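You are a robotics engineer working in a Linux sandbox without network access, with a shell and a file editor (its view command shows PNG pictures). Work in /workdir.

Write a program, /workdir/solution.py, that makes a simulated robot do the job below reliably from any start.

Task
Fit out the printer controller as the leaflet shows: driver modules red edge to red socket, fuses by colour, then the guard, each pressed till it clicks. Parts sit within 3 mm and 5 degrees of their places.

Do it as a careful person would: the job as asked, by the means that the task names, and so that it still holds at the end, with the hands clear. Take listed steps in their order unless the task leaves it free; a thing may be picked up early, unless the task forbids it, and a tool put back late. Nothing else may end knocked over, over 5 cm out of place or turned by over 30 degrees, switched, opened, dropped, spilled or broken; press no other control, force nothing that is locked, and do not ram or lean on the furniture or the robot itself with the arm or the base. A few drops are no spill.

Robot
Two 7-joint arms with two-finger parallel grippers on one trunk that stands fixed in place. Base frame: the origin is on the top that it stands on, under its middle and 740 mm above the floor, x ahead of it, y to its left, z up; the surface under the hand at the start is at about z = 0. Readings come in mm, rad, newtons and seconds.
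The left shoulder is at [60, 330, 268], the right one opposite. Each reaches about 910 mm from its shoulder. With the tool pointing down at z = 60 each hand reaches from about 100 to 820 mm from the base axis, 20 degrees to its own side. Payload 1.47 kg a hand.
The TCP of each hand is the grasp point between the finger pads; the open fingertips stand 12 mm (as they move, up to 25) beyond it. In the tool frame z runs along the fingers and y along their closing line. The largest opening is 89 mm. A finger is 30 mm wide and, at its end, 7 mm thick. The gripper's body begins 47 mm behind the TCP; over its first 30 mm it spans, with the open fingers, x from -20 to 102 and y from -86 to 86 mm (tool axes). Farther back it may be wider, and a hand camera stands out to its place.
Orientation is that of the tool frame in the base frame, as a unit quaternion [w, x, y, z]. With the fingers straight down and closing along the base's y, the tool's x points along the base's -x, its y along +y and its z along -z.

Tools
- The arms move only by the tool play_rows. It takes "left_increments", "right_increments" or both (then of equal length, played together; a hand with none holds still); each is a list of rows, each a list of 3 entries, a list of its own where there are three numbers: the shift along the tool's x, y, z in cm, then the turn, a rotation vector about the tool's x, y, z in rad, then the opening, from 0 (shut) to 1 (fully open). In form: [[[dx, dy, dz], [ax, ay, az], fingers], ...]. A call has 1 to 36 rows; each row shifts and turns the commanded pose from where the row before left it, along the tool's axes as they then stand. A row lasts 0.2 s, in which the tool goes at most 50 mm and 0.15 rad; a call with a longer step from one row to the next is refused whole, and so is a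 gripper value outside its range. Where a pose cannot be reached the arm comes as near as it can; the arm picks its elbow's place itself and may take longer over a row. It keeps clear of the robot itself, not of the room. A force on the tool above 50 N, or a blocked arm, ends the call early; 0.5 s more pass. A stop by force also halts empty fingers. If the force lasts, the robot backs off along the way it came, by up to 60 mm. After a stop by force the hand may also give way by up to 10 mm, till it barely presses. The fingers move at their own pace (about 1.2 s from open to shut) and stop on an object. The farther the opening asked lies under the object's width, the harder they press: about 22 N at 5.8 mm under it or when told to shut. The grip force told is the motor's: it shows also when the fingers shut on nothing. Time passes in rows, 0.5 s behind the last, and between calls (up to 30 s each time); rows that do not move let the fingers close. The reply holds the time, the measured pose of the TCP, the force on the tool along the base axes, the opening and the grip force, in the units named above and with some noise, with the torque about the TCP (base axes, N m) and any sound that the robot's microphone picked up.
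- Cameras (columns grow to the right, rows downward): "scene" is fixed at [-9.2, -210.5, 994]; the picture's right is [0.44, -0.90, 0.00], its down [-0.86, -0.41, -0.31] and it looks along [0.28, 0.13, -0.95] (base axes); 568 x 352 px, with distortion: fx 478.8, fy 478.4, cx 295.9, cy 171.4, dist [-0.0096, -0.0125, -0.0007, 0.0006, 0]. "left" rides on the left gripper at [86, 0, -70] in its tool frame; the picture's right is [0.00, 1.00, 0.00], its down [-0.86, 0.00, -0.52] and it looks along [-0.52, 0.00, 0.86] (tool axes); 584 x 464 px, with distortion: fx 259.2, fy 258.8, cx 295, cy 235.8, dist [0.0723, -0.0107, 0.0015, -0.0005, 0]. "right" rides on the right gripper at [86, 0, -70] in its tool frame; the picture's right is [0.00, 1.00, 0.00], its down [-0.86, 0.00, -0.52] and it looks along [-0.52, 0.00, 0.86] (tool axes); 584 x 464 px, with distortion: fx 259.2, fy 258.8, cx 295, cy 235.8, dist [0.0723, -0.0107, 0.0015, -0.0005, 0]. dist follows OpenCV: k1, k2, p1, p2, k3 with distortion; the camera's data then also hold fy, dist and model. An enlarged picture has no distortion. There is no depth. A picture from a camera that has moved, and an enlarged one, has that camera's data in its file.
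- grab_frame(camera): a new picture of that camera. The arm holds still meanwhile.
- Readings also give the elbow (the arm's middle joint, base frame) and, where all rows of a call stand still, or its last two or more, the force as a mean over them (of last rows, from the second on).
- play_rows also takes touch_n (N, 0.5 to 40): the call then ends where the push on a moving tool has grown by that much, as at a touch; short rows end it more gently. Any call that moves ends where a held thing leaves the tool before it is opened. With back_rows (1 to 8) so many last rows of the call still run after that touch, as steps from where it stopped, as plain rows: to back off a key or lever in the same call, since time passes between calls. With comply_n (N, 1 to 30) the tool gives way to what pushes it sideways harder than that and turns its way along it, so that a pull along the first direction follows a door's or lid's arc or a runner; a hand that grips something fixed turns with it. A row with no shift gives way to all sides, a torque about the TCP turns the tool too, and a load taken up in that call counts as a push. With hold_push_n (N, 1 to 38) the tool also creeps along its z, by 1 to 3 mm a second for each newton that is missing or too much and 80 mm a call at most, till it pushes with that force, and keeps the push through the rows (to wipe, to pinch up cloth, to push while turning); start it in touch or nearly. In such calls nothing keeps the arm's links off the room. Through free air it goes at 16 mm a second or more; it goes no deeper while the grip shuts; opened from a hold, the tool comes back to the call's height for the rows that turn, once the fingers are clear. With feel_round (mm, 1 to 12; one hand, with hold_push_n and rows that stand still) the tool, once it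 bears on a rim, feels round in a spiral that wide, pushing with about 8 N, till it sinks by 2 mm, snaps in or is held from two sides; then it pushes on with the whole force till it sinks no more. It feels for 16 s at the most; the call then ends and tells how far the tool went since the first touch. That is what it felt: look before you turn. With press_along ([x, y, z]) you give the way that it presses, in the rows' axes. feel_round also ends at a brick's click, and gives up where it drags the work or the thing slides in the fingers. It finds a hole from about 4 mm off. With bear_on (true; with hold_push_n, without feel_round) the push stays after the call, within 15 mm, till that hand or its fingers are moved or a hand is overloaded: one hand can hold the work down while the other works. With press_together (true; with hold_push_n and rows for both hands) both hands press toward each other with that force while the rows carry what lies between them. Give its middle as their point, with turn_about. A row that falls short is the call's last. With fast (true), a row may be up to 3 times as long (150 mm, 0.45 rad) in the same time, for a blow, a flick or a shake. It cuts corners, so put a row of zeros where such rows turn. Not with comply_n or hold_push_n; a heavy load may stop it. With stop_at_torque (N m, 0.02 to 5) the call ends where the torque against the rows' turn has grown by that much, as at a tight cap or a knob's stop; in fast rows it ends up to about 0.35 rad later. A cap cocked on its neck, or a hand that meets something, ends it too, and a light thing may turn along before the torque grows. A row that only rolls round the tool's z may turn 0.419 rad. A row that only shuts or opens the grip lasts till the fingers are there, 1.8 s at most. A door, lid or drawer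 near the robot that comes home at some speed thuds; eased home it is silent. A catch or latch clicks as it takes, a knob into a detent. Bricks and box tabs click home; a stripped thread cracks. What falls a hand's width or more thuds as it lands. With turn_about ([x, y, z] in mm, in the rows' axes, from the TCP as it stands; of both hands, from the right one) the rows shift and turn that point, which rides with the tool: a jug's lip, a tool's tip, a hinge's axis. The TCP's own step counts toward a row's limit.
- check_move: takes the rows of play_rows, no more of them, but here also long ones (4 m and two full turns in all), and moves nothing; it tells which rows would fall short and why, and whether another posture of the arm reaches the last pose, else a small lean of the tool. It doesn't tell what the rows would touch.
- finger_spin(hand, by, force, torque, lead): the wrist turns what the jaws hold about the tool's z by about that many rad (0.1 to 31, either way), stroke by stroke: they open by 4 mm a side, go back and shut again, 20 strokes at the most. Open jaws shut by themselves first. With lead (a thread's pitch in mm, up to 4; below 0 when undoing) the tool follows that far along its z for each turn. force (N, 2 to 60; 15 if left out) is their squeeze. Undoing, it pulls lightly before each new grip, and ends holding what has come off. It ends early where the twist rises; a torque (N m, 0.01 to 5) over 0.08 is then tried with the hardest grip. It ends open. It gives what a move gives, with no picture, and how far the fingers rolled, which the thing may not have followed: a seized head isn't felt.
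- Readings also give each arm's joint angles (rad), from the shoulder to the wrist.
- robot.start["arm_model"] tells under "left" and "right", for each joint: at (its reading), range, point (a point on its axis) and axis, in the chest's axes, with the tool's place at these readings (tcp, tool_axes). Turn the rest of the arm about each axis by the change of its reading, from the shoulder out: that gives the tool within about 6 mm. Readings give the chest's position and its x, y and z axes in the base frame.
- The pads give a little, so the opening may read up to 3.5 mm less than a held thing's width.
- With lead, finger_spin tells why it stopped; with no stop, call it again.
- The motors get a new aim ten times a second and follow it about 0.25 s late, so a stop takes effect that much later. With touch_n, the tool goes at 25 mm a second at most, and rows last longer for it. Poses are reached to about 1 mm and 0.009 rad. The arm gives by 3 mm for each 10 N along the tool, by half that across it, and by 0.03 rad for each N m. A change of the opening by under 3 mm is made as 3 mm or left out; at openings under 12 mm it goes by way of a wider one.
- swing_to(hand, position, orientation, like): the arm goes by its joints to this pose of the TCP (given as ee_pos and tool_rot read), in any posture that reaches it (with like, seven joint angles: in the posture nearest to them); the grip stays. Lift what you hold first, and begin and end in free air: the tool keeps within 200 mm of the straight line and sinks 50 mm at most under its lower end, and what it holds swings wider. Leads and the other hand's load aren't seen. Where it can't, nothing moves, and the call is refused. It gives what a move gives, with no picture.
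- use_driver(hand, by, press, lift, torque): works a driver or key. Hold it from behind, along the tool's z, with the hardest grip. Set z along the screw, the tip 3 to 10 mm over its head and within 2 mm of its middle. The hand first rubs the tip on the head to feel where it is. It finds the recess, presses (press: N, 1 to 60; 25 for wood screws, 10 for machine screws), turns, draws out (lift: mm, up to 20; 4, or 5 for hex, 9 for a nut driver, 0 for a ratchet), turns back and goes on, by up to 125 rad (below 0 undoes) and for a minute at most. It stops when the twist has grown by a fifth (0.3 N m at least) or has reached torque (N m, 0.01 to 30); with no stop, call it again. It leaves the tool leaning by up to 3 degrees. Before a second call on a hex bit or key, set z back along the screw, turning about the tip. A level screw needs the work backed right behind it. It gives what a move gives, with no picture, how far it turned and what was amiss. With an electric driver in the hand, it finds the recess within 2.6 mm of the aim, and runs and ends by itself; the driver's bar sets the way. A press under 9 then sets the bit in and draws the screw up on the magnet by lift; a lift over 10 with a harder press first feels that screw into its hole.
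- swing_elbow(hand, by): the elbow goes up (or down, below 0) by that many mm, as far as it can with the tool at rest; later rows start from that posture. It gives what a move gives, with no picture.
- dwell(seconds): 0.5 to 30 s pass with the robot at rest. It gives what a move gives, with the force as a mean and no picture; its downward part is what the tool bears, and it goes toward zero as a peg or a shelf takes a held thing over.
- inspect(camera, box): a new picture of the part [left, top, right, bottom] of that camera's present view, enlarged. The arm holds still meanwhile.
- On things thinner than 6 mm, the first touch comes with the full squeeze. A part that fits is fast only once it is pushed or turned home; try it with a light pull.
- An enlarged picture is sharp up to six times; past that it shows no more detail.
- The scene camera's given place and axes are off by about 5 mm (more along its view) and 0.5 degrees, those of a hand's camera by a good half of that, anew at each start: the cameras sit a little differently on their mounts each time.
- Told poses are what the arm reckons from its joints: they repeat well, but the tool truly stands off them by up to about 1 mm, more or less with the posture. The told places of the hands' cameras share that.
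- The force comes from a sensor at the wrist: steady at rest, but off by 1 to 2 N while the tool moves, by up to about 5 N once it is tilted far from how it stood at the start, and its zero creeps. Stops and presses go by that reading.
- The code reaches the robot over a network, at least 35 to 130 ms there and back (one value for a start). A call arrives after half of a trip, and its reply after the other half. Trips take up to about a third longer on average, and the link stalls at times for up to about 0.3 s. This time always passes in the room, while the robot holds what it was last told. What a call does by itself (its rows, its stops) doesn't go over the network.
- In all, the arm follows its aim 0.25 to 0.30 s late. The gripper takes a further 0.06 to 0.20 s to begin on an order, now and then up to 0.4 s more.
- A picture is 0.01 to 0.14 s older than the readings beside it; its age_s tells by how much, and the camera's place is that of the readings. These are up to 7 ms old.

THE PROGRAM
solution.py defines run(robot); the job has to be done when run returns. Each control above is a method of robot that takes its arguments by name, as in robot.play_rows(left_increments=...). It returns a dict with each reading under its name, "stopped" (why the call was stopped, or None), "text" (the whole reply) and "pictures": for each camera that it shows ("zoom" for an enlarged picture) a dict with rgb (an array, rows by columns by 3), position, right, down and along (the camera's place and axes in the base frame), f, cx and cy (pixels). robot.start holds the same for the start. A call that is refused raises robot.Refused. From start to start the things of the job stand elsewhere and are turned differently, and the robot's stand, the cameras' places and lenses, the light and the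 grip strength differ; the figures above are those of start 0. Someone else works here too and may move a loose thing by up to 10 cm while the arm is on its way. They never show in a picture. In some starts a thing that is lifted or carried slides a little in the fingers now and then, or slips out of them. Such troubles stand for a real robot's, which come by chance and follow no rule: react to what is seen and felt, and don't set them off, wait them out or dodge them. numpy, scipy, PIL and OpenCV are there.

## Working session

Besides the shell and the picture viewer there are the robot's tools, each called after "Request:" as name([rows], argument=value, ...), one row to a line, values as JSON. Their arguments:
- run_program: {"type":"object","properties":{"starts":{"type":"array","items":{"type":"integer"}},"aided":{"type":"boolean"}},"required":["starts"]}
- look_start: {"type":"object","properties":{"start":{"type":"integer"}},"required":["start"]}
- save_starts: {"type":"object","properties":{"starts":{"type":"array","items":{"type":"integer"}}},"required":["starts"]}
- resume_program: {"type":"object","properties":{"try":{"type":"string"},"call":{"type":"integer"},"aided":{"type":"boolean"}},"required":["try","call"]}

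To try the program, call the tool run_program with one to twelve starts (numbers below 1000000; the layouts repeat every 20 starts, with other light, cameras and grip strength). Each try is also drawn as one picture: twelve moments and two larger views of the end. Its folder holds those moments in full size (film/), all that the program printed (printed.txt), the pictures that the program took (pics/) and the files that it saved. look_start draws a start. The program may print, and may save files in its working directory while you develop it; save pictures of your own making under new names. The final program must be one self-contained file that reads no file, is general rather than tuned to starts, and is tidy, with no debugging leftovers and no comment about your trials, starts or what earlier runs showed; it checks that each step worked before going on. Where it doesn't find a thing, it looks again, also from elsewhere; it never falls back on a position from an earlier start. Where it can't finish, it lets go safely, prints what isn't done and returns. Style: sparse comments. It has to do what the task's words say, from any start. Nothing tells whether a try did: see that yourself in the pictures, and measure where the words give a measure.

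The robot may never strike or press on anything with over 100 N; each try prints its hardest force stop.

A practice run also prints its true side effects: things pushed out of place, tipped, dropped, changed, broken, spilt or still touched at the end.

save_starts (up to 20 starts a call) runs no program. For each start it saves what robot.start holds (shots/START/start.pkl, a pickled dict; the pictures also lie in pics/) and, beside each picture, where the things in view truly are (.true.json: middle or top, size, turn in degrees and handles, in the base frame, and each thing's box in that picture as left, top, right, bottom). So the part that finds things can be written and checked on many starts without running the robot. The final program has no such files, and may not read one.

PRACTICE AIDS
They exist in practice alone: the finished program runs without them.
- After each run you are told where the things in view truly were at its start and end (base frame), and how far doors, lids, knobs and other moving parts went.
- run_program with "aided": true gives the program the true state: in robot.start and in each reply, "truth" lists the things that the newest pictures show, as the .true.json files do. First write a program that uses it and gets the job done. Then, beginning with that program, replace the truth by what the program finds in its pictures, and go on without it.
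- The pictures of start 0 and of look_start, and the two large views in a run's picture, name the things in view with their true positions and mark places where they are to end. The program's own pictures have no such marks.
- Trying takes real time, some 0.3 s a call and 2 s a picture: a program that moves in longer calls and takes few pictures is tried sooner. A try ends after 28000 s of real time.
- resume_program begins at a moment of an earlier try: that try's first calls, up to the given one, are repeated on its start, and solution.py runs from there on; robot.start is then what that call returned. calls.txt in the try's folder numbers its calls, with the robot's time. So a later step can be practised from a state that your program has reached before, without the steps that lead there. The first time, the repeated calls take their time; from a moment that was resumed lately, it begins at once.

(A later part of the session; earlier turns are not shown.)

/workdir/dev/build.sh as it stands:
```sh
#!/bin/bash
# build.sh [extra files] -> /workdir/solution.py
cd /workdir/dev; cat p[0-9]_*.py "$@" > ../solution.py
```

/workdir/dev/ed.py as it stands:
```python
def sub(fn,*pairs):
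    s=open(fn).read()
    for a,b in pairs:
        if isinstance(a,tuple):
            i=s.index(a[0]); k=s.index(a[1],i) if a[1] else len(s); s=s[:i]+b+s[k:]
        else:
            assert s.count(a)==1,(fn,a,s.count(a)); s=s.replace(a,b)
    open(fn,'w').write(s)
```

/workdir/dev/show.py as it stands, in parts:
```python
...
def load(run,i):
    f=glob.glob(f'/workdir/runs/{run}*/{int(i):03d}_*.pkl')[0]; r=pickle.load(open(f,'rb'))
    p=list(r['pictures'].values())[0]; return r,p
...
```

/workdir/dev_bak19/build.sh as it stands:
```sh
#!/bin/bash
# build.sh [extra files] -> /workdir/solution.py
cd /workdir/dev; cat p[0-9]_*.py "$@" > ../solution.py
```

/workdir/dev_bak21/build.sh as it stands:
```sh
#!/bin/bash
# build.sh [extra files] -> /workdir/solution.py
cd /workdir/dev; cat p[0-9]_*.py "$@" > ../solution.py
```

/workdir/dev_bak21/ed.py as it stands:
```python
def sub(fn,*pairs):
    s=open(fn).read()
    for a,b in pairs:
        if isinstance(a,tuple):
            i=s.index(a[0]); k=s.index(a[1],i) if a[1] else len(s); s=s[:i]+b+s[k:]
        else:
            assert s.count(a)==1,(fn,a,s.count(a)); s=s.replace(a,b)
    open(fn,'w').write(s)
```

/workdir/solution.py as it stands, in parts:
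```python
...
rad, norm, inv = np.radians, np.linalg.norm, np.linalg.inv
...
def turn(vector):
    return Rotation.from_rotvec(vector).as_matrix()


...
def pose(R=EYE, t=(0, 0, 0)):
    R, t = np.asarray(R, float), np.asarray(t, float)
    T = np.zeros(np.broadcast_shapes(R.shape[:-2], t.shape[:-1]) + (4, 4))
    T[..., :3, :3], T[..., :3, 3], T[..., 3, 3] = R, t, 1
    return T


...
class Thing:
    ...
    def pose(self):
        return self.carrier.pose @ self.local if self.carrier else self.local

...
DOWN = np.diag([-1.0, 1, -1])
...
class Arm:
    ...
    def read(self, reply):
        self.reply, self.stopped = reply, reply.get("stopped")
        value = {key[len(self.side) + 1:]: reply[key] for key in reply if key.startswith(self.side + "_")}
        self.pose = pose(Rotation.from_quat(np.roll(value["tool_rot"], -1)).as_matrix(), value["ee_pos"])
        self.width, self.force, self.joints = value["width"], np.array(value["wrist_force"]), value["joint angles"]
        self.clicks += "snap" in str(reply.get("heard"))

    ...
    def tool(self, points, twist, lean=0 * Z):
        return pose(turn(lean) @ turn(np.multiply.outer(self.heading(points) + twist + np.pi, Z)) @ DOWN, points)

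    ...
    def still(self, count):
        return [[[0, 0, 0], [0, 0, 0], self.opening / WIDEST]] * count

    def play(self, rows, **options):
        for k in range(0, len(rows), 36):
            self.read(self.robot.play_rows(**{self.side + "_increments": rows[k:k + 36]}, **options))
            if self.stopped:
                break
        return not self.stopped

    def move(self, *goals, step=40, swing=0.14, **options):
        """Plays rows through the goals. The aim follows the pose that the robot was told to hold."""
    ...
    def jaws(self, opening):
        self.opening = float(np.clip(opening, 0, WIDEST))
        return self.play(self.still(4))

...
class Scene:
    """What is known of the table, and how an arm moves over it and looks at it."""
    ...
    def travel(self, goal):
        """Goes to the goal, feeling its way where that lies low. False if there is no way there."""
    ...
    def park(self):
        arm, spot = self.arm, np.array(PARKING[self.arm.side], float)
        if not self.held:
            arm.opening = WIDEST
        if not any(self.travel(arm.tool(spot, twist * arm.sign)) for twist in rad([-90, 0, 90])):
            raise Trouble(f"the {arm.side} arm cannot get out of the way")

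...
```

```bash
cd /workdir/runs/024_start30; grep -E "^< plan|TROUBLE|check:|other arm|^< (shove|survey)" log.txt | cut -c1-230 | awk '{k=$0; sub(/^\[[0-9]+\] /,"",k); if(k==p){c++} else {if(c) print "   (x" c+1 ")"; print; c=0}; p=k}' | head -150
```

```text
[10] check: ['row 2, 3, 4, 5, 6, 7, 8, 9, 10 (row 2: the arm would meet the other arm; short by 3.0 mm and 0.14 rad; another posture of the arm reaches the last pose)']
[11] check: ['row 2, 3, 4, 5, 6, 7, 8, 9, 10 (row 2: the arm would meet the other arm; short by 5.0 mm and 0.349 rad; another posture of the arm reaches the last pose)']
[12] check: ['row 3, 4, 5, 6, 7, 8, 9 (row 3: the arm would meet the other arm; short by 3.0 mm and 0.105 rad; no clear posture reaches the last pose from here; it does with the tool turned by [0.122, 0.227, 0.0]
[13] check: ['row 2, 3, 4, 5, 6, 7, 8, 9, 10 (row 2: the arm would meet the other arm; short by 4.0 mm and 0.227 rad; another posture of the arm reaches the last pose)']
[17] check: ['row 3, 4, 5, 6, 7, 8, 9 (row 3: the arm would meet the other arm; short by 1.0 mm and 0.14 rad; another posture of the arm reaches the last pose)']
< survey 165s 
[70] check: ['row 18, 19, 20 (row 18: joint 3, 7 at its end (1 is at the shoulder); short by 13.0 mm and 0.122 rad; another posture of the arm reaches the last pose)']
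< plan 7s blue module at [245.  73.  16.] tilt 98 -> stand axis 1 w 15.0 open 24.0 lean 58 twist -25 hold at [-5.   0.  27.5] phi 40
< plan 3s blue module at [389. 285.  17.] tilt 1 -> seat axis 1 w 15.0 open 24.0 lean 6 twist -55 hold at [ 0.   0.  22.2] phi 5
!!! TROUBLE in deliver: the left arm was stopped: stopped in row 5 (left hand): the held thing left the tool; the commanded pose is now the measured one z#28
< survey 106s 
< plan 3s blue module at [384. 267.  17.] tilt 0 -> seat axis 1 w 15.0 open 24.0 lean 0 twist 122 hold at [ 0.   0.  22.2] phi 0
[201] check: ['row 8, 9, 10 (row 8: the arm would meet the other arm; short by 8.0 mm and 0.279 rad; no clear posture reaches the last pose from here; it does with the tool turned by [-0.454, 0.262, 0.0] rad about
< plan 18s blue module at [151. -36.   7.] tilt 180 -> lay axis 1 w 20.4 open 29.4 lean 15 twist 80 hold at [ 0.   0.  20.7] phi 165
< plan 5s blue module at [390. 289.   7.] tilt 97 -> stand axis 1 w 15.0 open 24.0 lean 57 twist -83 hold at [-9.   0.  27.5] phi 40
< plan 2s blue module at [390. 284.  17.] tilt 0 -> seat axis 1 w 15.0 open 24.0 lean 0 twist 90 hold at [-5.   0.  21.5] phi 0
[295] check: ['row 7, 8, 9, 10 (row 7: the arm would meet the other arm; short by 7.0 mm and 0.244 rad; no clear posture reaches the last pose from here; it does with the tool turned by [-0.506, -0.105, 0.0] rad a
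[297] l 11  t=545.4 p=[222.8, -215.7, 158.5] w=88.9/0 F=[0.0, 0.0, 0.3] el=484 q=[0.4, 0.7, 1.0, 1.7, -0.6, 1.2, 0.7] stopped in row 9 (left hand): the arm was blocked (arm near the other arm); the commanded pose is now the measur
!!! TROUBLE in is_home: the left arm was stopped: stopped in row 9 (left hand): the arm was blocked (arm near the other arm); the commanded pose is now the measured one z#61
[307] check: ['row 9, 10 (row 9: the arm would meet the other arm; short by 68.0 mm and 0.244 rad; no clear posture reaches the last pose from here; it does with the tool turned by [-0.506, -0.105, 0.0] rad about 
[308] check: ['row 9, 10 (row 9: the arm would meet the other arm; short by 27.0 mm and 0.017 rad; no clear posture reaches the last pose from here; it does with the tool turned by [-0.122, 0.227, 0.0] rad about t
[312] check: ['row 6, 7, 8, 9, 10 (row 6: the arm would meet the other arm; short by 5.0 mm and 0.297 rad; no clear posture reaches the last pose from here; it does with the tool turned by [-0.227, 0.122, 0.0] rad
< survey 99s 
< plan 7s blue module at [257. -62.   7.] tilt 98 -> lay axis 1 w 20.4 open 29.4 lean 3 twist -15 hold at [-5.   0.  18.5] phi 95
!!! TROUBLE in deliver: the left arm was stopped: stopped in row 23 (left hand): the held thing left the tool; the commanded pose is now the measured one z#76
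< survey 74s 
< plan 10s blue module at [421. 248.   9.] tilt 102 -> lay axis 2 w 23.0 open 32.0 lean 12 twist 64 hold at [ 0.   0.  20.7] phi 90
< plan 3s blue module at [390. 295.   9.] tilt 102 -> stand axis 0 w 15.3 open 24.3 lean 42 twist 96 hold at [-5.   0.  29.7] phi 60
< plan 2s blue module at [390. 285.  17.] tilt 0 -> seat axis 1 w 15.0 open 24.0 lean 5 twist -55 hold at [ 0.   0.  22.2] phi 5
[482] check: ['row 6, 7, 8, 9 (row 6: the arm would meet the other arm; short by 9.0 mm and 0.052 rad; no clear posture reaches the last pose from here; it does with the tool turned by [-0.524, -0.07, 0.0] rad abo
[483] check: ['row 3, 4, 5, 6, 7, 8, 9, 10 (row 3: the arm would meet the other arm; short by 5.0 mm and 0.14 rad; no clear posture reaches the last pose from here; it does with the tool turned by [-0.244, 0.105, 
[484] check: ['row 3, 4, 5, 6, 7, 8, 9, 10 (row 3: the arm would meet the other arm; short by 8.0 mm and 0.419 rad; another posture of the arm reaches the last pose)']
[485] check: ['row 4, 5, 6, 7, 8, 9, 10 (row 4: the arm would meet the other arm; short by 8.0 mm and 0.157 rad; no clear posture reaches the last pose from here)']
[486] check: ['row 3, 4, 5, 6, 7, 8, 9, 10 (row 3: the arm would meet the other arm; short by 6.0 mm and 0.279 rad; another posture of the arm reaches the last pose)']
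[487] check: ['row 7, 8, 9 (row 7: the arm would meet the other arm; short by 7.0 mm and 0.035 rad; no clear posture reaches the last pose from here; it does with the tool turned by [-0.209, 0.157, 0.0] rad about 
[488] check: ['row 3, 4, 5, 6, 7, 8, 9 (row 3: the arm would meet the other arm; short by 8.0 mm and 0.541 rad; another posture of the arm reaches the last pose)']
[492] check: ['row 3, 4, 5, 6, 7, 8, 9, 10 (row 3: the arm would meet the other arm; short by 3.0 mm and 0.122 rad; another posture of the arm reaches the last pose)']
[493] check: ['row 3, 4, 5, 6, 7, 8, 9, 10 (row 3: the arm would meet the other arm; short by 7.0 mm and 0.489 rad; another posture of the arm reaches the last pose)']
[494] check: ['row 5, 6, 7, 8, 9 (row 5: the arm would meet the other arm; short by 3.0 mm and 0.105 rad; no clear posture reaches the last pose from here; it does with the tool turned by [-0.227, 0.122, 0.0] rad 
[495] check: ['row 3, 4, 5, 6, 7, 8, 9, 10 (row 3: the arm would meet the other arm; short by 6.0 mm and 0.297 rad; another posture of the arm reaches the last pose)']
< survey 61s 
< plan 7s gold module at [156.  86.   7.] tilt 97 -> lay axis 1 w 20.4 open 29.4 lean 2 twist 24 hold at [ 0.   0.  19.2] phi 95
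< plan 9s gold module at [390. 275.   8.] tilt 97 -> lay axis 2 w 23.0 open 32.0 lean 7 twist 12 hold at [ 0.   0.  19.9] phi 90
< plan 11s gold module at [391. 275.   7.] tilt 97 -> lay axis 2 w 23.0 open 32.0 lean 7 twist 12 hold at [ 0.   0.  20.7] phi 90
< plan 11s gold module at [390. 277.   8.] tilt 97 -> lay axis 2 w 23.0 open 32.0 lean 9 twist 11 hold at [ 0.   0.  22.2] phi 90
< plan 8s gold module at [389. 277.   7.] tilt 100 -> lay axis 1 w 20.4 open 29.4 lean 1 twist -81 hold at [ 0.   0.  18.5] phi 100
< plan 2s gold module at [387. 274.   8.] tilt 98 -> stand axis 1 w 15.0 open 24.0 lean 58 twist 86 hold at [-9.   0.  27.5] phi 40
[691] check: ['row 19, 20 (row 19: the arm would meet the other arm; short by 6.0 mm and 0.017 rad; another posture of the arm reaches the last pose)']
[692] check: ['row 19, 20 (row 19: the arm would meet the other arm; short by 23.0 mm and 0.07 rad; no clear posture reaches the last pose from here; it does with the tool turned by [-0.227, -0.14, -0.017] rad abo
[693] check: ['row 19, 20 (row 19: the arm would meet the other arm; short by 33.0 mm and 0.105 rad; no clear posture reaches the last pose from here; it does with the tool turned by [-0.227, -0.14, 0.0] rad about
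< plan 12s gold module at [390. 286.  17.] tilt 0 -> stand axis 1 w 15.0 open 24.0 lean 5 twist -54 hold at [ 0.   0.  22.2] phi 5
[722] check: ["row 19, 20 (row 19: the arm would meet the robot's body; short by 31.0 mm and 0.157 rad; no clear posture reaches the last pose from here; it does with the tool turned by [-0.227, -0.14, 0.0] rad ab
[723] check: ['row 19, 20 (row 19: the arm would meet the other arm; short by 9.0 mm and 0.07 rad; another posture of the arm reaches the last pose)']
[724] check: ['row 19, 20 (row 19: the arm would meet the other arm; short by 29.0 mm and 0.209 rad; no clear posture reaches the last pose from here; it does with the tool turned by [-0.227, -0.14, 0.0] rad about
< plan 12s gold module at [389. 286.  17.] tilt 1 -> stand axis 1 w 15.0 open 24.0 lean 1 twist 56 hold at [ 5.   0.  21.5] phi 0
[752] check: ['row 19, 20 (row 19: the arm would meet the other arm; short by 11.0 mm and 0.017 rad; no clear posture reaches the last pose from here; it does with the tool turned by [-0.227, -0.14, 0.0] rad about
[753] check: ['row 19, 20 (row 19: the arm would meet the other arm; short by 14.0 mm and 0.035 rad; no clear posture reaches the last pose from here; it does with the tool turned by [-0.262, 0.07, 0.0] rad about 
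[754] check: ['row 19, 20 (row 19: the arm would meet the other arm; short by 40.0 mm and 0.087 rad; no clear posture reaches the last pose from here; it does with the tool turned by [-0.227, -0.14, 0.0] rad about
< plan 12s gold module at [389. 285.  17.] tilt 0 -> stand axis 1 w 15.0 open 24.0 lean 5 twist 91 hold at [ 0.   0.  22.2] phi 5
[782] check: ['row 19, 20 (row 19: the arm would meet the other arm; short by 26.0 mm and 0.017 rad; no clear posture reaches the last pose from here; it does with the tool turned by [-0.227, -0.14, -0.017] rad ab
[783] check: ['row 19, 20 (row 19: the arm would meet the other arm; short by 10.0 mm and 0.017 rad; another posture of the arm reaches the last pose)']
[784] check: ['row 19, 20 (row 19: the arm would meet the other arm; short by 39.0 mm and 0.035 rad; another posture of the arm reaches the last pose)']
< plan 14s gold module at [389. 284.  18.] tilt 0 -> stand axis 1 w 15.0 open 24.0 lean 5 twist 56 hold at [ 0.   0.  23.7] phi 5
[815] check: ['row 19, 20 (row 19: the arm would meet the other arm; short by 8.0 mm and 0.0 rad; no clear posture reaches the last pose from here; it does with the tool turned by [-0.227, -0.14, 0.017] rad about 
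[816] check: ['row 19, 20 (row 19: the arm would meet the other arm; short by 15.0 mm and 0.017 rad; no clear posture reaches the last pose from here; it does with the tool turned by [-0.262, 0.052, -0.017] rad ab
[817] check: ['row 19, 20 (row 19: the arm would meet the other arm; short by 45.0 mm and 0.052 rad; no clear posture reaches the last pose from here; it does with the tool turned by [-0.227, -0.14, 0.0] rad about
< plan 12s gold module at [390. 285.  17.] tilt 0 -> stand axis 1 w 15.0 open 24.0 lean 0 twist -125 hold at [ 5.   0.  21.5] phi 0
[846] check: ['row 19, 20 (row 19: the arm would meet the other arm; short by 19.0 mm and 0.07 rad; no clear posture reaches the last pose from here; it does with the tool turned by [-0.227, -0.14, 0.0] rad about 
[847] check: ['row 19, 20 (row 19: the arm would meet the other arm; short by 10.0 mm and 0.087 rad; another posture of the arm reaches the last pose)']
< plan 10s gold module at [391. 286.  17.] tilt 0 -> stand axis 1 w 15.0 open 24.0 lean 5 twist -91 hold at [ 5.   0.  22.2] phi 5
[876] check: ['row 19, 20 (row 19: the arm would meet the other arm; short by 5.0 mm and 0.017 rad; no clear posture reaches the last pose from here; it does with the tool turned by [-0.227, -0.14, 0.017] rad abou
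[877] check: ['row 19, 20 (row 19: the arm would meet the other arm; short by 14.0 mm and 0.052 rad; no clear posture reaches the last pose from here; it does with the tool turned by [-0.262, 0.07, 0.0] rad about 
[878] check: ['row 19, 20 (row 19: the arm would meet the other arm; short by 31.0 mm and 0.105 rad; another posture of the arm reaches the last pose)']
< plan 11s gold module at [391. 285.  17.] tilt 0 -> stand axis 1 w 15.0 open 24.0 lean 0 twist -56 hold at [ 0.  0. 23.] phi 0
[908] check: ['row 19, 20 (row 19: the arm would meet the other arm; short by 23.0 mm and 0.07 rad; no clear posture reaches the last pose from here; it does with the tool turned by [-0.227, -0.14, -0.017] rad abo
[909] check: ['row 19, 20 (row 19: the arm would meet the other arm; short by 16.0 mm and 0.14 rad; no clear posture reaches the last pose from here; it does with the tool turned by [-0.262, 0.052, -0.017] rad abo
[910] check: ['row 19 (row 19: the arm would meet the other arm; short by 46.0 mm and 0.122 rad; another posture of the arm reaches the last pose)']
< plan 15s gold module at [391. 285.  17.] tilt 0 -> stand axis 1 w 15.0 open 24.0 lean 5 twist -55 hold at [ 0.  0. 23.] phi 5
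[938] check: ['row 19, 20 (row 19: the arm would meet the other arm; short by 15.0 mm and 0.017 rad; no clear posture reaches the last pose from here; it does with the tool turned by [-0.227, -0.14, 0.0] rad about
[939] check: ['row 19, 20 (row 19: the arm would meet the other arm; short by 7.0 mm and 0.0 rad; another posture of the arm reaches the last pose)']
[940] check: ['row 19, 20 (row 19: the arm would meet the other arm; short by 42.0 mm and 0.052 rad; no clear posture reaches the last pose from here; it does with the tool turned by [-0.227, -0.14, -0.017] rad ab
< plan 13s gold module at [389. 286.  17.] tilt 0 -> stand axis 1 w 15.0 open 24.0 lean 0 twist 54 hold at [-5.  0. 23.] phi 0
[967] check: ['row 19, 20 (row 19: the arm would meet the other arm; short by 7.0 mm and 0.017 rad; no clear posture reaches the last pose from here; it does with the tool turned by [-0.227, -0.14, 0.017] rad abou
[968] check: ['row 19, 20 (row 19: the arm would meet the other arm; short by 14.0 mm and 0.035 rad; no clear posture reaches the last pose from here; it does with the tool turned by [-0.262, 0.07, 0.0] rad about 
[969] check: ['row 19, 20 (row 19: the arm would meet the other arm; short by 34.0 mm and 0.07 rad; no clear posture reaches the last pose from here; it does with the tool turned by [-0.227, -0.14, 0.0] rad about 
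< plan 13s gold module at [389. 285.  17.] tilt 1 -> stand axis 1 w 15.0 open 24.0 lean 6 twist -90 hold at [ 0.  0. 23.] phi 5
!!! TROUBLE in deliver: the left arm was stopped: stopped in row 16 (left hand): the held thing left the tool; the commanded pose is now the measured one z#187
[1013] check: ["row 8, 9, 10 (row 8: the arm would meet the robot's body; short by 30.0 mm and 0.175 rad; no clear posture reaches the last pose from here)"]
[1014] check: ["row 9, 10 (row 9: the arm would meet the robot's body; short by 52.0 mm and 0.105 rad; no clear posture reaches the last pose from here)"]
[1015] check: ["row 9, 10 (row 9: the arm would meet the robot's body; short by 31.0 mm and 0.07 rad; no clear posture reaches the last pose from here; it does with the tool turned by [-0.035, 0.262, 0.0] rad about
[1016] check: ["row 8, 9, 10 (row 8: the arm would meet the robot's body; short by 52.0 mm and 0.192 rad; no clear posture reaches the last pose from here)"]
[1017] check: ["row 9, 10 (row 9: the arm would meet the robot's body; short by 32.0 mm and 0.0 rad; no clear posture reaches the last pose from here; it does with the tool turned by [-0.017, 0.262, 0.0] rad about 
[1018] check: ["row 7, 8, 9, 10 (row 7: the arm would meet the robot's body; short by 18.0 mm and 0.122 rad; no clear posture reaches the last pose from here; it does with the tool turned by [-0.454, -0.244, 0.0] r
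[1019] check: ["row 9, 10 (row 9: the arm would meet the robot's body; short by 37.0 mm and 0.122 rad; no clear posture reaches the last pose from here; it does with the tool turned by [-0.175, 0.192, 0.0] rad abou
[1020] check: ["row 8, 9, 10 (row 8: the arm would meet the robot's body; short by 26.0 mm and 0.157 rad; no clear posture reaches the last pose from here)"]
[1021] check: ["row 9 (row 9: the arm would meet the robot's body; short by 31.0 mm and 0.052 rad; no clear posture reaches the last pose from here; it does with the tool turned by [-0.07, 0.524, 0.0] rad about the
[1025] check: ["row 5, 6, 7, 8, 9, 10 (row 5: the arm would meet the robot's body; short by 5.0 mm and 0.262 rad; no clear posture reaches the last pose from here; it does with the tool turned by [0.0, 0.262, 0.0] 
[1029] check: ["row 3, 4, 5, 6, 7, 8, 9, 10 (row 3: the arm would meet the robot's body; short by 7.0 mm and 0.471 rad; no clear posture reaches the last pose from here; it does with the tool turned by [-0.157, 0.2
< survey 99s 
[1041] check: ['row 9, 10 (row 9: the arm would meet the other arm; short by 54.0 mm and 0.035 rad; no clear posture reaches the last pose from here)']
[1042] check: ['row 9, 10 (row 9: the arm would meet the other arm; short by 38.0 mm and 0.122 rad; no clear posture reaches the last pose from here)']
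[1046] check: ['row 2, 3, 4, 5, 6, 7, 8, 9, 10 (row 2: the arm would meet the other arm; short by 6.0 mm and 0.314 rad; no clear posture reaches the last pose from here)']
[1047] check: ['row 2, 3, 4, 5, 6 (row 2: the arm would meet the other arm; short by 2.0 mm and 0.07 rad; no clear posture reaches the last pose from here; it does with the tool turned by [-0.105, 0.244, 0.0] rad a
[1048] check: ['row 3, 4, 5, 6, 7, 8, 9, 10 (row 3: the arm would meet the other arm; short by 4.0 mm and 0.471 rad; no clear posture reaches the last pose from here; it does with the tool turned by [-0.175, -0.192
[1052] check: ['row 4, 5, 6, 7, 8, 9, 10 (row 4: the arm would meet the other arm; short by 3.0 mm and 0.314 rad; another posture of the arm reaches the last pose)']
!!! TROUBLE in is_home: the gold module is not in its seat z#208
< survey 72s 
[1094] check: ['row 9, 10 (row 9: the arm would meet the other arm; short by 53.0 mm and 0.035 rad; no clear posture reaches the last pose from here)']
[1095] check: ['row 9, 10 (row 9: the arm would meet the other arm; short by 38.0 mm and 0.122 rad; no clear posture reaches the last pose from here)']
[1099] check: ['row 2, 3, 4, 5, 6, 7, 8, 9, 10 (row 2: the arm would meet the other arm; short by 6.0 mm and 0.332 rad; no clear posture reaches the last pose from here)']
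[1100] check: ['row 2, 3, 4, 5, 6, 7 (row 2: the arm would meet the other arm; short by 3.0 mm and 0.105 rad; no clear posture reaches the last pose from here; it does with the tool turned by [-0.105, 0.244, 0.0] r
[1101] check: ['row 2, 3, 4, 5, 6, 7, 8, 9, 10 (row 2: the arm would meet the other arm; short by 5.0 mm and 0.524 rad; no clear posture reaches the last pose from here; it does with the tool turned by [-0.175, -0.
[1105] check: ['row 4, 5, 6, 7, 8, 9, 10 (row 4: the arm would meet the other arm; short by 3.0 mm and 0.332 rad; another posture of the arm reaches the last pose)']
!!! TROUBLE in is_home: the gold module is not in its seat z#226
< survey 70s 
[1147] check: ['row 9, 10 (row 9: the arm would meet the other arm; short by 53.0 mm and 0.035 rad; no clear posture reaches the last pose from here)']
[1148] check: ['row 9, 10 (row 9: the arm would meet the other arm; short by 38.0 mm and 0.122 rad; no clear posture reaches the last pose from here)']
[1152] check: ['row 2, 3, 4, 5, 6, 7, 8, 9, 10 (row 2: the arm would meet the other arm; short by 6.0 mm and 0.314 rad; no clear posture reaches the last pose from here)']
[1153] check: ['row 2, 3, 4, 5, 6, 7 (row 2: the arm would meet the other arm; short by 2.0 mm and 0.07 rad; no clear posture reaches the last pose from here; it does with the tool turned by [-0.105, 0.244, 0.0] ra
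[1154] check: ['row 3, 4, 5, 6, 7, 8, 9, 10 (row 3: the arm would meet the other arm; short by 5.0 mm and 0.471 rad; no clear posture reaches the last pose from here; it does with the tool turned by [-0.332, -0.401
[1158] check: ['row 4, 5, 6, 7, 8, 9, 10 (row 4: the arm would meet the other arm; short by 3.0 mm and 0.332 rad; another posture of the arm reaches the last pose)']
!!! TROUBLE in is_home: the gold module is not in its seat z#244
< survey 75s 
[1200] check: ['row 9, 10 (row 9: the arm would meet the other arm; short by 52.0 mm and 0.035 rad; no clear posture reaches the last pose from here)']
[1201] check: ['row 9, 10 (row 9: the arm would meet the other arm; short by 36.0 mm and 0.122 rad; no clear posture reaches the last pose from here)']
[1205] check: ['row 2, 3, 4, 5, 6, 7, 8, 9, 10 (row 2: the arm would meet the other arm; short by 5.0 mm and 0.297 rad; no clear posture reaches the last pose from here)']
[1206] check: ['row 2, 3, 4, 5, 6, 7 (row 2: the arm would meet the other arm; short by 1.0 mm and 0.07 rad; no clear posture reaches the last pose from here; it does with the tool turned by [-0.105, 0.244, 0.0] ra
[1207] check: ['row 3, 4, 5, 6, 7, 8, 9, 10 (row 3: the arm would meet the other arm; short by 4.0 mm and 0.454 rad; no clear posture reaches the last pose from here; it does with the tool turned by [-0.175, -0.192
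[1211] check: ['row 4, 5, 6, 7, 8, 9, 10 (row 4: the arm would meet the other arm; short by 3.0 mm and 0.332 rad; another posture of the arm reaches the last pose)']
!!! TROUBLE in is_home: the gold module is not in its seat z#262
< survey 74s 
[1253] check: ['row 9, 10 (row 9: the arm would meet the other arm; short by 53.0 mm and 0.035 rad; no clear posture reaches the last pose from here)']
[1254] check: ['row 9, 10 (row 9: the arm would meet the other arm; short by 36.0 mm and 0.122 rad; no clear posture reaches the last pose from here)']
[1258] check: ['row 2, 3, 4, 5, 6, 7, 8, 9, 10 (row 2: the arm would meet the other arm; short by 6.0 mm and 0.314 rad; no clear posture reaches the last pose from here)']
[1259] check: ['row 2, 3, 4, 5, 6, 7 (row 2: the arm would meet the other arm; short by 2.0 mm and 0.087 rad; no clear posture reaches the last pose from here; it does with the tool turned by [-0.105, 0.244, 0.0] r
[1260] check: ['row 3, 4, 5, 6, 7, 8, 9, 10 (row 3: the arm would meet the other arm; short by 4.0 mm and 0.471 rad; no clear posture reaches the last pose from here; it does with the tool turned by [-0.175, -0.209
[1264] check: ['row 4, 5, 6, 7, 8, 9, 10 (row 4: the arm would meet the other arm; short by 3.0 mm and 0.332 rad; another posture of the arm reaches the last pose)']
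!!! TROUBLE in is_home: the gold module is not in its seat z#280
< survey 75s 
[1306] check: ['row 8, 9, 10 (row 8: joint 1 at its end (1 is at the shoulder); short by 12.0 mm and 0.017 rad; no clear posture reaches the last pose from here)']
[1307] check: ['row 9, 10 (row 9: the arm would meet the other arm; short by 36.0 mm and 0.122 rad; no clear posture reaches the last pose from here)']
[1311] check: ['row 2, 3, 4, 5, 6, 7, 8, 9, 10 (row 2: the arm would meet the other arm; short by 5.0 mm and 0.262 rad; no clear posture reaches the last pose from here)']
[1312] check: ['row 3, 4, 5, 6 (row 3: the arm would meet the other arm; short by 3.0 mm and 0.105 rad; no clear posture reaches the last pose from here; it does with the tool turned by [-0.105, 0.244, 0.0] rad abo
[1313] check: ['row 3, 4, 5, 6, 7, 8, 9, 10 (row 3: the arm would meet the other arm; short by 5.0 mm and 0.471 rad; no clear posture reaches the last pose from here; it does with the tool turned by [-0.175, -0.209
[1317] check: ['row 4, 5, 6, 7, 8, 9, 10 (row 4: the arm would meet the other arm; short by 3.0 mm and 0.332 rad; another posture of the arm reaches the last pose)']
!!! TROUBLE in is_home: the gold module is not in its seat z#298
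< survey 77s 
[1359] check: ['row 8, 9, 10 (row 8: joint 1 at its end (1 is at the shoulder); short by 14.0 mm and 0.017 rad; no clear posture reaches the last pose from here)']
[1360] check: ['row 9, 10 (row 9: the arm would meet the other arm; short by 38.0 mm and 0.122 rad; no clear posture reaches the last pose from here)']
[1364] check: ['row 2, 3, 4, 5, 6, 7, 8, 9, 10 (row 2: the arm would meet the other arm; short by 5.0 mm and 0.297 rad; no clear posture reaches the last pose from here)']
```

```bash
cd /workdir/dev; cat > t_lay.py <<'E'
from t_common import *
import json
for s in range(20):
    f=sorted(glob.glob(f'/workdir/shots/{s}/pics/*scene*.true.json'))[0]
    d=json.load(open(f)); d=d if isinstance(d,list) else d.get('things',d)
    o={t['name']:t for t in d}
    c=o.get('printer controller'); b=o.get('module board'); g=o.get('board guard'); l=o.get('controller leaflet')
    f=lambda t:(np.round(t['centre'][:2]).astype(int).tolist(),t.get('turn',t.get('yaw'))) if t else None
    print(s,f(c),f(b),f(g),f(l))
print(c)
st=pickle.load(open('/workdir/shots/0/start.pkl','rb')); print(st['arm_model']['left'])
E
python3 t_lay.py; cat /workdir/runs/024_start30/printed.txt
```

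```text
0 ([304, -179], -81.0) ([290, 15], -90.0) ([275, -443], -51.0) ([499, -207], -92.0)
1 ([227, -151], 3.0) ([240, 65], -90.0) ([221, -416], 81.0) ([473, -85], -85.0)
2 ([277, -72], 168.0) ([290, 115], -90.0) ([248, -365], -71.0) ([518, -217], -89.0)
3 ([306, -183], 76.0) ([293, 23], -85.0) ([288, -453], 106.0) ([516, -227], -87.0)
4 ([258, -156], -175.0) ([282, 38], -106.0) ([250, -460], 111.0) ([487, -264], -91.0)
5 ([219, -141], -116.0) ([242, 80], -93.0) ([263, -475], 165.0) ([448, -147], -88.0)
6 ([219, -211], -89.0) ([240, 15], -90.0) ([257, -510], -11.0) ([440, -208], -92.0)
7 ([226, -179], -102.0) ([237, 39], -109.0) ([221, -489], -148.0) ([462, -247], -92.0)
8 ([292, -255], -92.0) ([290, -35], -90.0) ([245, -576], 151.0) ([519, -153], -92.0)
9 ([305, -81], -95.0) ([293, 117], -91.0) ([260, -329], -115.0) ([514, -84], -92.0)
10 ([203, -172], 166.0) ([240, 15], -90.0) ([197, -478], -134.0) ([471, -169], -85.0)
11 ([242, -250], -82.0) ([240, -35], -90.0) ([215, -466], -31.0) ([469, -318], -97.0)
12 ([265, -109], -88.0) ([290, 115], -90.0) ([290, -363], -110.0) ([511, 35], -95.0)
13 ([296, -168], -20.0) ([290, 15], -90.0) ([225, -423], -41.0) ([520, -190], -90.0)
14 ([266, -101], -85.0) ([290, 115], -90.0) ([329, -368], -92.0) ([512, -111], -89.0)
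15 ([216, -192], -88.0) ([240, 15], -90.0) ([246, -459], -85.0) ([458, -178], -91.0)
16 ([268, -71], -167.0) ([285, 105], -84.0) ([281, -271], 97.0) ([493, -130], -90.0)
17 ([242, -90], -100.0) ([249, 110], -92.0) ([239, -375], -59.0) ([471, -114], -94.0)
18 ([299, -87], -102.0) ([290, 115], -90.0) ([262, -400], 2.0) ([489, -144], -90.0)
19 ([279, -65], -176.0) ([289, 107], -94.0) ([279, -308], 120.0) ([523, -79], -82.0)
{'name': 'printer controller', 'centre': [279.0, -65.0, 40.0], 'size': [200.0, 110.0, 79.0], 'yaw': -176.0, 'tilt': 0, 'foot_top_z': [0.0, 79.0], 'box': [250, 108, 317, 202]}
{'at': [0.69551, -0.20316, -0.01518, 2.06246, -0.00279, 1.28229, -2.46022], 'range': [[-3.05433, 3.05433], [-2.02458, 2.05949], [-3.05433, 3.05433], [-0.05236, 3.15905], [-3.05433, 3.05433], [-1.65806, 3.10669], [-3.05433, 3.05433]], 'point': [[60.0, 330.0, 0.0], [60.0, 330.0, 0.0], [14.6, 367.9, 287.0], [54.6, 335.5, 297.6], [326.9, 115.0, 274.4], [326.9, 115.0, 274.4], [385.9, 67.1, 177.4]], 'axis': [[0.0, 0.0, -1.0], [0.6407, 0.7678, 0.0], [0.1549, -0.1293, -0.9794], [0.6292, 0.7772, -0.0031], [-0.7446, 0.6039, 0.2846], [0.6298, 0.7767, -0.0004], [0.0003, 0.0002, 1.0]], 'slides': [False, False, False, False, False, False, False], 'tcp': [385.8, 67.1, 27.6], 'tool_axes': [[-1.0, 0.0, 0.0003], [0.0, 1.0, -0.0002], [-0.0003, -0.0002, -1.0]]}
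trying again: the left arm was stopped: stopped in row 5 (left hand): the held thing left the tool; the commanded pose is now the measured one
trying again: the left arm was stopped: stopped in row 9 (left hand): the arm was blocked (arm near the other arm); the commanded pose is now the measured one
trying again: the left arm was stopped: stopped in row 23 (left hand): the held thing left the tool; the commanded pose is now the measured one
trying again: the left arm was stopped: stopped in row 16 (left hand): the held thing left the tool; the commanded pose is now the measured one
trying again: the gold module is not in its seat
trying again: the gold module is not in its seat
trying again: the gold module is not in its seat
trying again: the gold module is not in its seat
trying again: the gold module is not in its seat
trying again: the gold module is not in its seat
trying again: the gold module is not in its seat
Not done: gold module, red fuse, blue fuse, orange guard
2887s real, 2423s sim, 317 pictures
```

```bash
cd /workdir/runs/; grep -n -B6 -A14 "arm near the other" 024_start31/log.txt | cut -c1-330 | head -60; grep -h "arm near the other" 02[14]_*/log.txt | cut -c1-130; tail -3 024_start31/calls.txt
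```

```text
892-[649] l 7  t=1189.4 p=[211.2, -206.4, 100.9] w=13.9/0 F=[-0.1, 0.3, 0.2] el=505 q=[0.8, 0.5, 0.6, 1.9, -0.4, 0.9, 0.1]  
893-< insert 66s 
894-< deliver 71s 
895-> secure z#112
896-> is_home z#112
897-[650] check: ['row 5, 6, 7, 8, 9, 10 (row 5: the arm would meet the other arm; short by 9.0 mm and 0.175 rad; no clear posture reaches the last pose from here; it does with the tool turned by [-0.262, -0.052, 0.0]
898:[652] l 11  t=1193.0 p=[217.2, -217.5, 141.3] w=88.7/0 F=[-0.3, 0.4, 0.6] el=509 q=[0.8, 0.5, 0.6, 1.8, -0.3, 1.0, 0.2] stopped in row 8 (left hand): the arm was blocked (arm near the other arm); the commanded pose is now the measured one {'stops so far': 1}
899:!!! TROUBLE in is_home: the left arm was stopped: stopped in row 8 (left hand): the arm was blocked (arm near the other arm); the commanded pose is now the measured one z#111
900-> recover z#112
901-[653] l 4  t=1194.5 p=[217.2, -217.2, 140.7] w=88.7/0 F=[-0.2, 0.5, 0.5] el=509 q=[0.8, 0.5, 0.6, 1.8, -0.3, 1.0, 0.2]  {'stops so far': 1}
902-[654] l 7  t=1195.5 p=[217.0, -217.0, 145.7] w=88.7/0 F=[-0.2, 0.4, 0.4] el=510 q=[0.8, 0.5, 0.6, 1.8, -0.3, 1.0, 0.2]  {'stops so far': 1}
903-[655] l 6  t=1196.4 p=[216.9, -217.0, 145.6] w=88.7/0 F=[-0.1, 0.3, 0.4] el=510 q=[0.8, 0.5, 0.6, 1.8, -0.3, 1.0, 0.2]  {'stops so far': 1}
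904-[657] l 19  t=1201.0 p=[269.5, -0.0, 330.2] w=88.7/0 F=[-0.3, 0.3, 0.5] el=560 q=[0.5, -0.3, 0.5, 2.1, 0.2, 1.4, -2.2]  {'stops so far': 1}
905-   locate controller 0.69 121 [ 242. -249.   39.] zoom#113
906-   locate leaflet 0.73 40 [ 378. -302.    0.] zoom#113
907-   locate board 0.94 126 [240. -35.   9.] zoom#113
908-< recover 18s 
909-> use z#114
910-< use 0s 
911-> secure z#114
912-> is_home z#114
913-[660] check: ['row 9 (row 9: the arm would meet the other arm; short by 34.0 mm and 0.035 rad; no clear posture reaches the last pose from here; it does with the tool turned by [-0.262, -0.052, 0.0] rad about the 
--
1548-[1111] l 7  t=2006.6 p=[215.3, -234.3, 100.8] w=13.9/0 F=[-0.8, 0.4, 0.2] el=500 q=[0.8, 0.5, 0.6, 1.8, -0.4, 0.8, 0.1]  {'stops so far': 1}
1549-< insert 86s 
1550-< deliver 94s 
1551-> secure z#181
1552-> is_home z#181
1553-[1112] check: ['row 4, 5, 6, 7, 8, 9, 10 (row 4: the arm would meet the other arm; short by 5.0 mm and 0.105 rad; no clear posture reaches the last pose from here)']
1554:[1114] l 11  t=2010.1 p=[220.9, -248.6, 138.8] w=88.7/0 F=[-0.6, 0.4, 0.6] el=496 q=[0.9, 0.5, 0.5, 1.7, -0.3, 1.0, 0.2] stopped in row 7 (left hand): the arm was blocked (arm near the other arm); the commanded pose is now the measured one {'stops so far': 2}
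1555:!!! TROUBLE in is_home: the left arm was stopped: stopped in row 7 (left hand): the arm was blocked (arm near the other arm); the commanded pose is now the measured one z#180
1556-> recover z#181
1557-[1115] l 4  t=2011.5 p=[220.5, -248.4, 137.8] w=88.7/0 F=[-0.7, 0.4, 0.5] el=496 q=[0.9, 0.5, 0.5, 1.7, -0.3, 1.0, 0.2]  {'stops so far': 2}
1558-[1116] l 7  t=2012.6 p=[220.5, -248.4, 141.1] w=88.7/0 F=[-0.8, 0.4, 0.3] el=497 q=[0.9, 0.5, 0.5, 1.7, -0.3, 1.0, 0.2]  {'stops so far': 2}
1559-[1117] l 6  t=2013.5 p=[220.5, -248.4, 141.1] w=88.7/0 F=[-0.8, 0.5, 0.2] el=497 q=[0.9, 0.5, 0.5, 1.7, -0.3, 1.0, 0.2]  {'stops so far': 2}
1560-[1118] check: ['row 2, 3, 4, 5, 6, 7, 8, 9, 10 (row 2: the arm would meet the other arm; short by 39.0 mm and 0.244 rad; another posture of the arm reaches the last pose)']
1561-[1119] check: ['row 2, 3, 4, 5, 6, 7, 8, 9, 10 (row 2: the arm would meet the other arm; short by 68.0 mm and 0.035 rad; another posture of the arm reaches the last pose)']
1562-[1120] check: ['row 2, 3, 4, 5, 6, 7, 8, 9 (row 2: the arm would meet the other arm; short by 29.0 mm and 0.017 rad; another posture of the arm reaches the last pose)']
1563-[1121] check: ['row 2, 3, 4, 5, 6, 7, 8, 9, 10 (row 2: the arm would meet the other arm; short by 49.0 mm and 0.244 rad; another posture of the arm reaches the last pose)']
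1564-[1122] check: ['row 2, 3, 4, 5, 6, 7, 8, 9, 10 (row 2: the arm would meet the other arm; short by 59.0 mm and 0.175 rad; another posture of the arm reaches the last pose)']
1565-!!! TROUBLE in recover: the controller is not to be seen z#180
1566-> recover z#181
1567-[1123] l 4  t=2015.7 p=[220.5, -248.4, 141.1] w=88.7/0 F=[-0.7, 0.4, 0.2] el=497 q=[0.9, 0.5, 0.5, 1.7, -0.3, 1.0, 0.2]  {'stops so far': 2}
1568-[1124] l 7  t=2016.5 p=[220.5, -248.4, 141.1] w=88.7/0 F=[-0.7, 0.4, 0.2] el=497 q=[0.9, 0.5, 0.5, 1.7, -0.3, 1.0, 0.2]  {'stops so far': 2}
1569-[1125] l 6  t=2017.4 p=[220.5, -248.4, 141.1] w=88.7/0 F=[-0.7, 0.3, 0.2] el=497 q=[0.9, 0.5, 0.5, 1.7, -0.3, 1.0, 0.2]  {'stops so far': 2}
[594] l 19  t=1098.2 p=[155.5, -222.3, 122.6] w=88.3/0 F=[-0.8, -0.5, 0.8] el=512 q=[1.0, 0.4, 0.4, 1.8, -0.2, 0.9, 1.3] stopped i
!!! TROUBLE in is_home: the left arm was stopped: stopped in row 7 (left hand): the arm was blocked (arm near the other arm); the 
[297] l 11  t=545.4 p=[222.8, -215.7, 158.5] w=88.9/0 F=[0.0, 0.0, 0.3] el=484 q=[0.4, 0.7, 1.0, 1.7, -0.6, 1.2, 0.7] stopped in r
!!! TROUBLE in is_home: the left arm was stopped: stopped in row 9 (left hand): the arm was blocked (arm near the other arm); the 
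[652] l 11  t=1193.0 p=[217.2, -217.5, 141.3] w=88.7/0 F=[-0.3, 0.4, 0.6] el=509 q=[0.8, 0.5, 0.6, 1.8, -0.3, 1.0, 0.2] stopped in
!!! TROUBLE in is_home: the left arm was stopped: stopped in row 8 (left hand): the arm was blocked (arm near the other arm); the 
[1114] l 11  t=2010.1 p=[220.9, -248.6, 138.8] w=88.7/0 F=[-0.6, 0.4, 0.6] el=496 q=[0.9, 0.5, 0.5, 1.7, -0.3, 1.0, 0.2] stopped i
!!! TROUBLE in is_home: the left arm was stopped: stopped in row 7 (left hand): the arm was blocked (arm near the other arm); the 
[811] l 11  t=1500.0 p=[198.8, -192.9, 150.1] w=89.0/0 F=[0.8, -0.2, 0.3] el=519 q=[0.5, 0.4, 0.9, 1.9, -0.4, 1.0, 0.3] stopped in
!!! TROUBLE in is_home: the left arm was stopped: stopped in row 9 (left hand): the arm was blocked (arm near the other arm); the 
1144 2025.7 s check_move
1145 2025.8 s check_move
1146 2026.0 s check_move
```

```bash
cd /workdir/dev; cat > x10.py <<'E'


import re
def run(robot):
    j=Scene(robot); L,R=j.left,j.right; out=open('map.txt','w',buffering=1)
    L.move(L.tool(np.array([380.,0,300]),0))
    for name,spot,tw in (('park',(230,-660,340),-90),('back',(-150,-640,340),-90),('far',(60,-900,300),0),('front',(650,-520,330),0)):
        ok=R.move(R.tool(np.array([330.,-560,340]),rad(-tw)),R.tool(np.array(spot,float),rad(-tw)))
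        print(name,ok,R.pose[:3,3],np.round(R.joints,2),R.reply['right_elbow'],file=out)
        for w in (20,88):
            if w==88 and name!='park': continue
            L.jaws(w); L.play(L.still(4))
            for z in (75,140):
                for b in (20,55):
                    u=np.array([np.cos(rad(b)),np.sin(rad(b)),0]); row=[]
                    for h in range(-240,121,30):
                        Rm=turn(Z*(rad(h)+np.pi))@DOWN
                        P=lambda r:pose(Rm,np.array([60,-330,z])+u*r)
                        hs=np.linspace(-45,h,5)
                        pre=[pose(turn(Z*(rad(a)+np.pi))@DOWN,(380,-50,200)) for a in hs[1:]]+[P(290)]
                        rows=L.rows(pre,400,1.2); n=len(rows)
                        rows=L.rows(pre+[P(r) for r in range(283,94,-7)],400,1.2)
                        r=robot.check_move(left_increments=rows).get('left hand would fall short')
                        if not r: row.append('  ok '); continue
                        m=re.search(r'\(row (\d+): ([^;]*)',str(r)); k=int(m.group(1))
                        row.append(f"{290-7*(k-n):4d}{'o' if 'other' in m.group(2) else 'b' if 'body' in m.group(2) else 'j' if 'joint' in m.group(2) else '?'}" if k>n else '  -- ')
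                    print(f'w{w} z{z:3d} b{b}',' '.join(row),file=out)
E
./build.sh x10.py; python3 -c "import ast;ast.parse(open('/workdir/solution.py').read())"
```

```text
(no output)
```

Request:
run_program(starts=[30], aided=true)

```text
start 30: the program ran to its end; ended at 45 s after 275 calls; force stops 0; side effects: none; picture: runs/025_start30/film.png
truly, at the start (base frame, mm): printer controller middle [203.0, -172.0, 40.0], turned 166.0 degrees; blue driver module middle [246.0, 68.0, 16.0], turned 102.0 degrees; blue driver module middle [151.0, -36.0, 12.0], turned -177.0 degrees; blue driver module middle [258.0, -67.0, 7.0], turned 101.0 degrees; gold driver module middle [153.0, 90.0, 7.0], turned -45.0 degrees; red blade fuse middle [336.0, -54.0, 2.0], turned -113.0 degrees; blue blade fuse middle [337.0, 2.0, 2.0], turned -122.0 degrees; controller leaflet middle [471.0, -169.0, 133.0], turned -85.0 degrees; module board middle [240.0, 15.0, 10.0], turned -90.0 degrees; guard board middle [223.0, -387.0, 5.0], turned -71.0 degrees
truly, at the end (base frame, mm): printer controller middle [203.0, -172.0, 40.0], turned 166.0 degrees; blue driver module middle [246.0, 68.0, 16.0], turned 102.0 degrees; blue driver module middle [151.0, -36.0, 12.0], turned -177.0 degrees; blue driver module middle [258.0, -67.0, 7.0], turned 101.0 degrees; gold driver module middle [153.0, 90.0, 7.0], turned -45.0 degrees; red blade fuse middle [336.0, -54.0, 2.0], turned -113.0 degrees; blue blade fuse middle [337.0, 2.0, 2.0], turned -122.0 degrees; board guard middle [197.0, -478.0, 20.0], turned -134.0 degrees; controller leaflet middle [471.0, -169.0, 133.0], turned -85.0 degrees; module board middle [240.0, 15.0, 10.0], turned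 -90.0 degrees; guard board middle [223.0, -387.0, 5.0], turned -71.0 degrees
```

```bash
cd /workdir/runs/025_start30; echo "heading:       -240  -210  -180  -150  -120   -90   -60   -30     0    30    60    90   120"; cat map.txt
```

```text
heading:       -240  -210  -180  -150  -120   -90   -60   -30     0    30    60    90   120
park False [ 350.4 -529.7  333. ] [-3.04 -1.77  0.41  1.96  1.21  2.7   3.06] [356.9, -321.1, 258.1]
w20 z 75 b20   --    --    --    --    --    --    --    --    --    --    --    --    -- 
w20 z 75 b55  136o  136o  136o  150b  171b  136o  136o  136o  157o  150o  136o  136o  136b
w20 z140 b20   --    --    --    --    --    --    --    --    --    --    --    --    -- 
w20 z140 b55  157o  150o  150o  150o  199o  220o  206o  157o  150o  150o  157o  157o  157o
w88 z 75 b20   --    --    --    --    --    --    --    --    --    --    --    --    -- 
w88 z 75 b55  136o  143b  136o  150b  171b  136o  136o  143o  157o  150o  136o  136o  136b
w88 z140 b20   --    --    --    --    --    --    --    --    --    --    --    --    -- 
w88 z140 b55  157o  150o  178o  171o  199o  220o  206o  157o  178o  171o  157o  157o  157o
back False [ 350.6 -529.1  333.2] [-3.04 -1.77  0.42  1.96  1.2   2.7   3.06] [356.9, -321.1, 258.1]
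w20 z 75 b20   --    --    --    --    --    --    --    --    --    --    --    --    -- 
w20 z 75 b55  136o  136o  136o  150b  171b  136o  136o  136o  157o  150o  136o  136o  136b
w20 z140 b20   --    --    --    --    --    --    --    --    --    --    --    --    -- 
w20 z140 b55  157o  150o  150o  150o  199o  220o  206o  157o  150o  150o  157o  157o  157o
far False [ 350.6 -529.1  333.2] [-3.04 -1.77  0.42  1.96  1.2   2.7   3.06] [356.9, -321.1, 258.1]
w20 z 75 b20   --    --    --    --    --    --    --    --    --    --    --    --    -- 
w20 z 75 b55  136o  136o  136o  150b  171b  136o  136o  136o  157o  150o  136o  136o  136b
w20 z140 b20   --    --    --    --    --    --    --    --    --    --    --    --    -- 
w20 z140 b55  157o  150o  150o  150o  199o  220o  206o  157o  150o  150o  157o  157o  157o
front False [ 350.6 -529.1  333.2] [-3.04 -1.77  0.42  1.96  1.2   2.7   3.06] [356.9, -321.1, 258.1]
w20 z 75 b20   --    --    --    --    --    --    --    --    --    --    --    --    -- 
w20 z 75 b55  136o  136o  136o  150b  171b  136o  136o  136o  157o  150o  136o  136o  136b
w20 z140 b20   --    --    --    --    --    --    --    --    --    --    --    --    -- 
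w20 z140 b55  157o  150o  150o  150o  199o  220o  206o  157o  150o  150o  157o  157o  157o
```

```bash
cd /workdir/dev; python3 - <<'E'
from ed import sub
sub('x10.py',("        ok=R.move(R.tool(np.array([330.,-560,340]),rad(-tw)),R.tool(np.array(spot,float),rad(-tw)))\n","        ok=j.travel(R.tool(np.array(spot,float),rad(-tw)))\n"),
("    L.move(L.tool(np.array([380.,0,300]),0))\n","    j.park(); j.arm=L; j.travel(L.tool(np.array([380.,0,300]),0)); j.arm=R\n"),
("('back',(-150,-640,340),-90),('far',(60,-900,300),0),('front',(650,-520,330),0)","('side',(60,-700,340),-90),('back',(-170,-640,340),-90),('far',(60,-1000,300),0),('front',(600,-640,330),0)"))
E
./build.sh x10.py; python3 -c "import ast;ast.parse(open('/workdir/solution.py').read())"
```

```text
(no output)
```

Request:
run_program(starts=[30], aided=true)

```text
start 30: the program ran to its end; ended at 71 s after 338 calls; force stops 0; side effects: none; picture: runs/026_start30/film.png
truly, at the start (base frame, mm): printer controller middle [203.0, -172.0, 40.0], turned 166.0 degrees; blue driver module middle [246.0, 68.0, 16.0], turned 102.0 degrees; blue driver module middle [151.0, -36.0, 12.0], turned -177.0 degrees; blue driver module middle [258.0, -67.0, 7.0], turned 101.0 degrees; gold driver module middle [153.0, 90.0, 7.0], turned -45.0 degrees; red blade fuse middle [336.0, -54.0, 2.0], turned -113.0 degrees; blue blade fuse middle [337.0, 2.0, 2.0], turned -122.0 degrees; controller leaflet middle [471.0, -169.0, 133.0], turned -85.0 degrees; module board middle [240.0, 15.0, 10.0], turned -90.0 degrees; guard board middle [223.0, -387.0, 5.0], turned -71.0 degrees
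truly, at the end (base frame, mm): printer controller middle [203.0, -172.0, 40.0], turned 166.0 degrees; blue driver module middle [246.0, 68.0, 16.0], turned 102.0 degrees; blue driver module middle [151.0, -36.0, 12.0], turned -177.0 degrees; blue driver module middle [258.0, -67.0, 7.0], turned 101.0 degrees; gold driver module middle [153.0, 90.0, 7.0], turned -45.0 degrees; red blade fuse middle [336.0, -54.0, 2.0], turned -113.0 degrees; blue blade fuse middle [337.0, 2.0, 2.0], turned -122.0 degrees; board guard middle [197.0, -478.0, 20.0], turned -134.0 degrees; controller leaflet middle [471.0, -169.0, 133.0], turned -85.0 degrees; module board middle [240.0, 15.0, 10.0], turned -90.0 degrees
```

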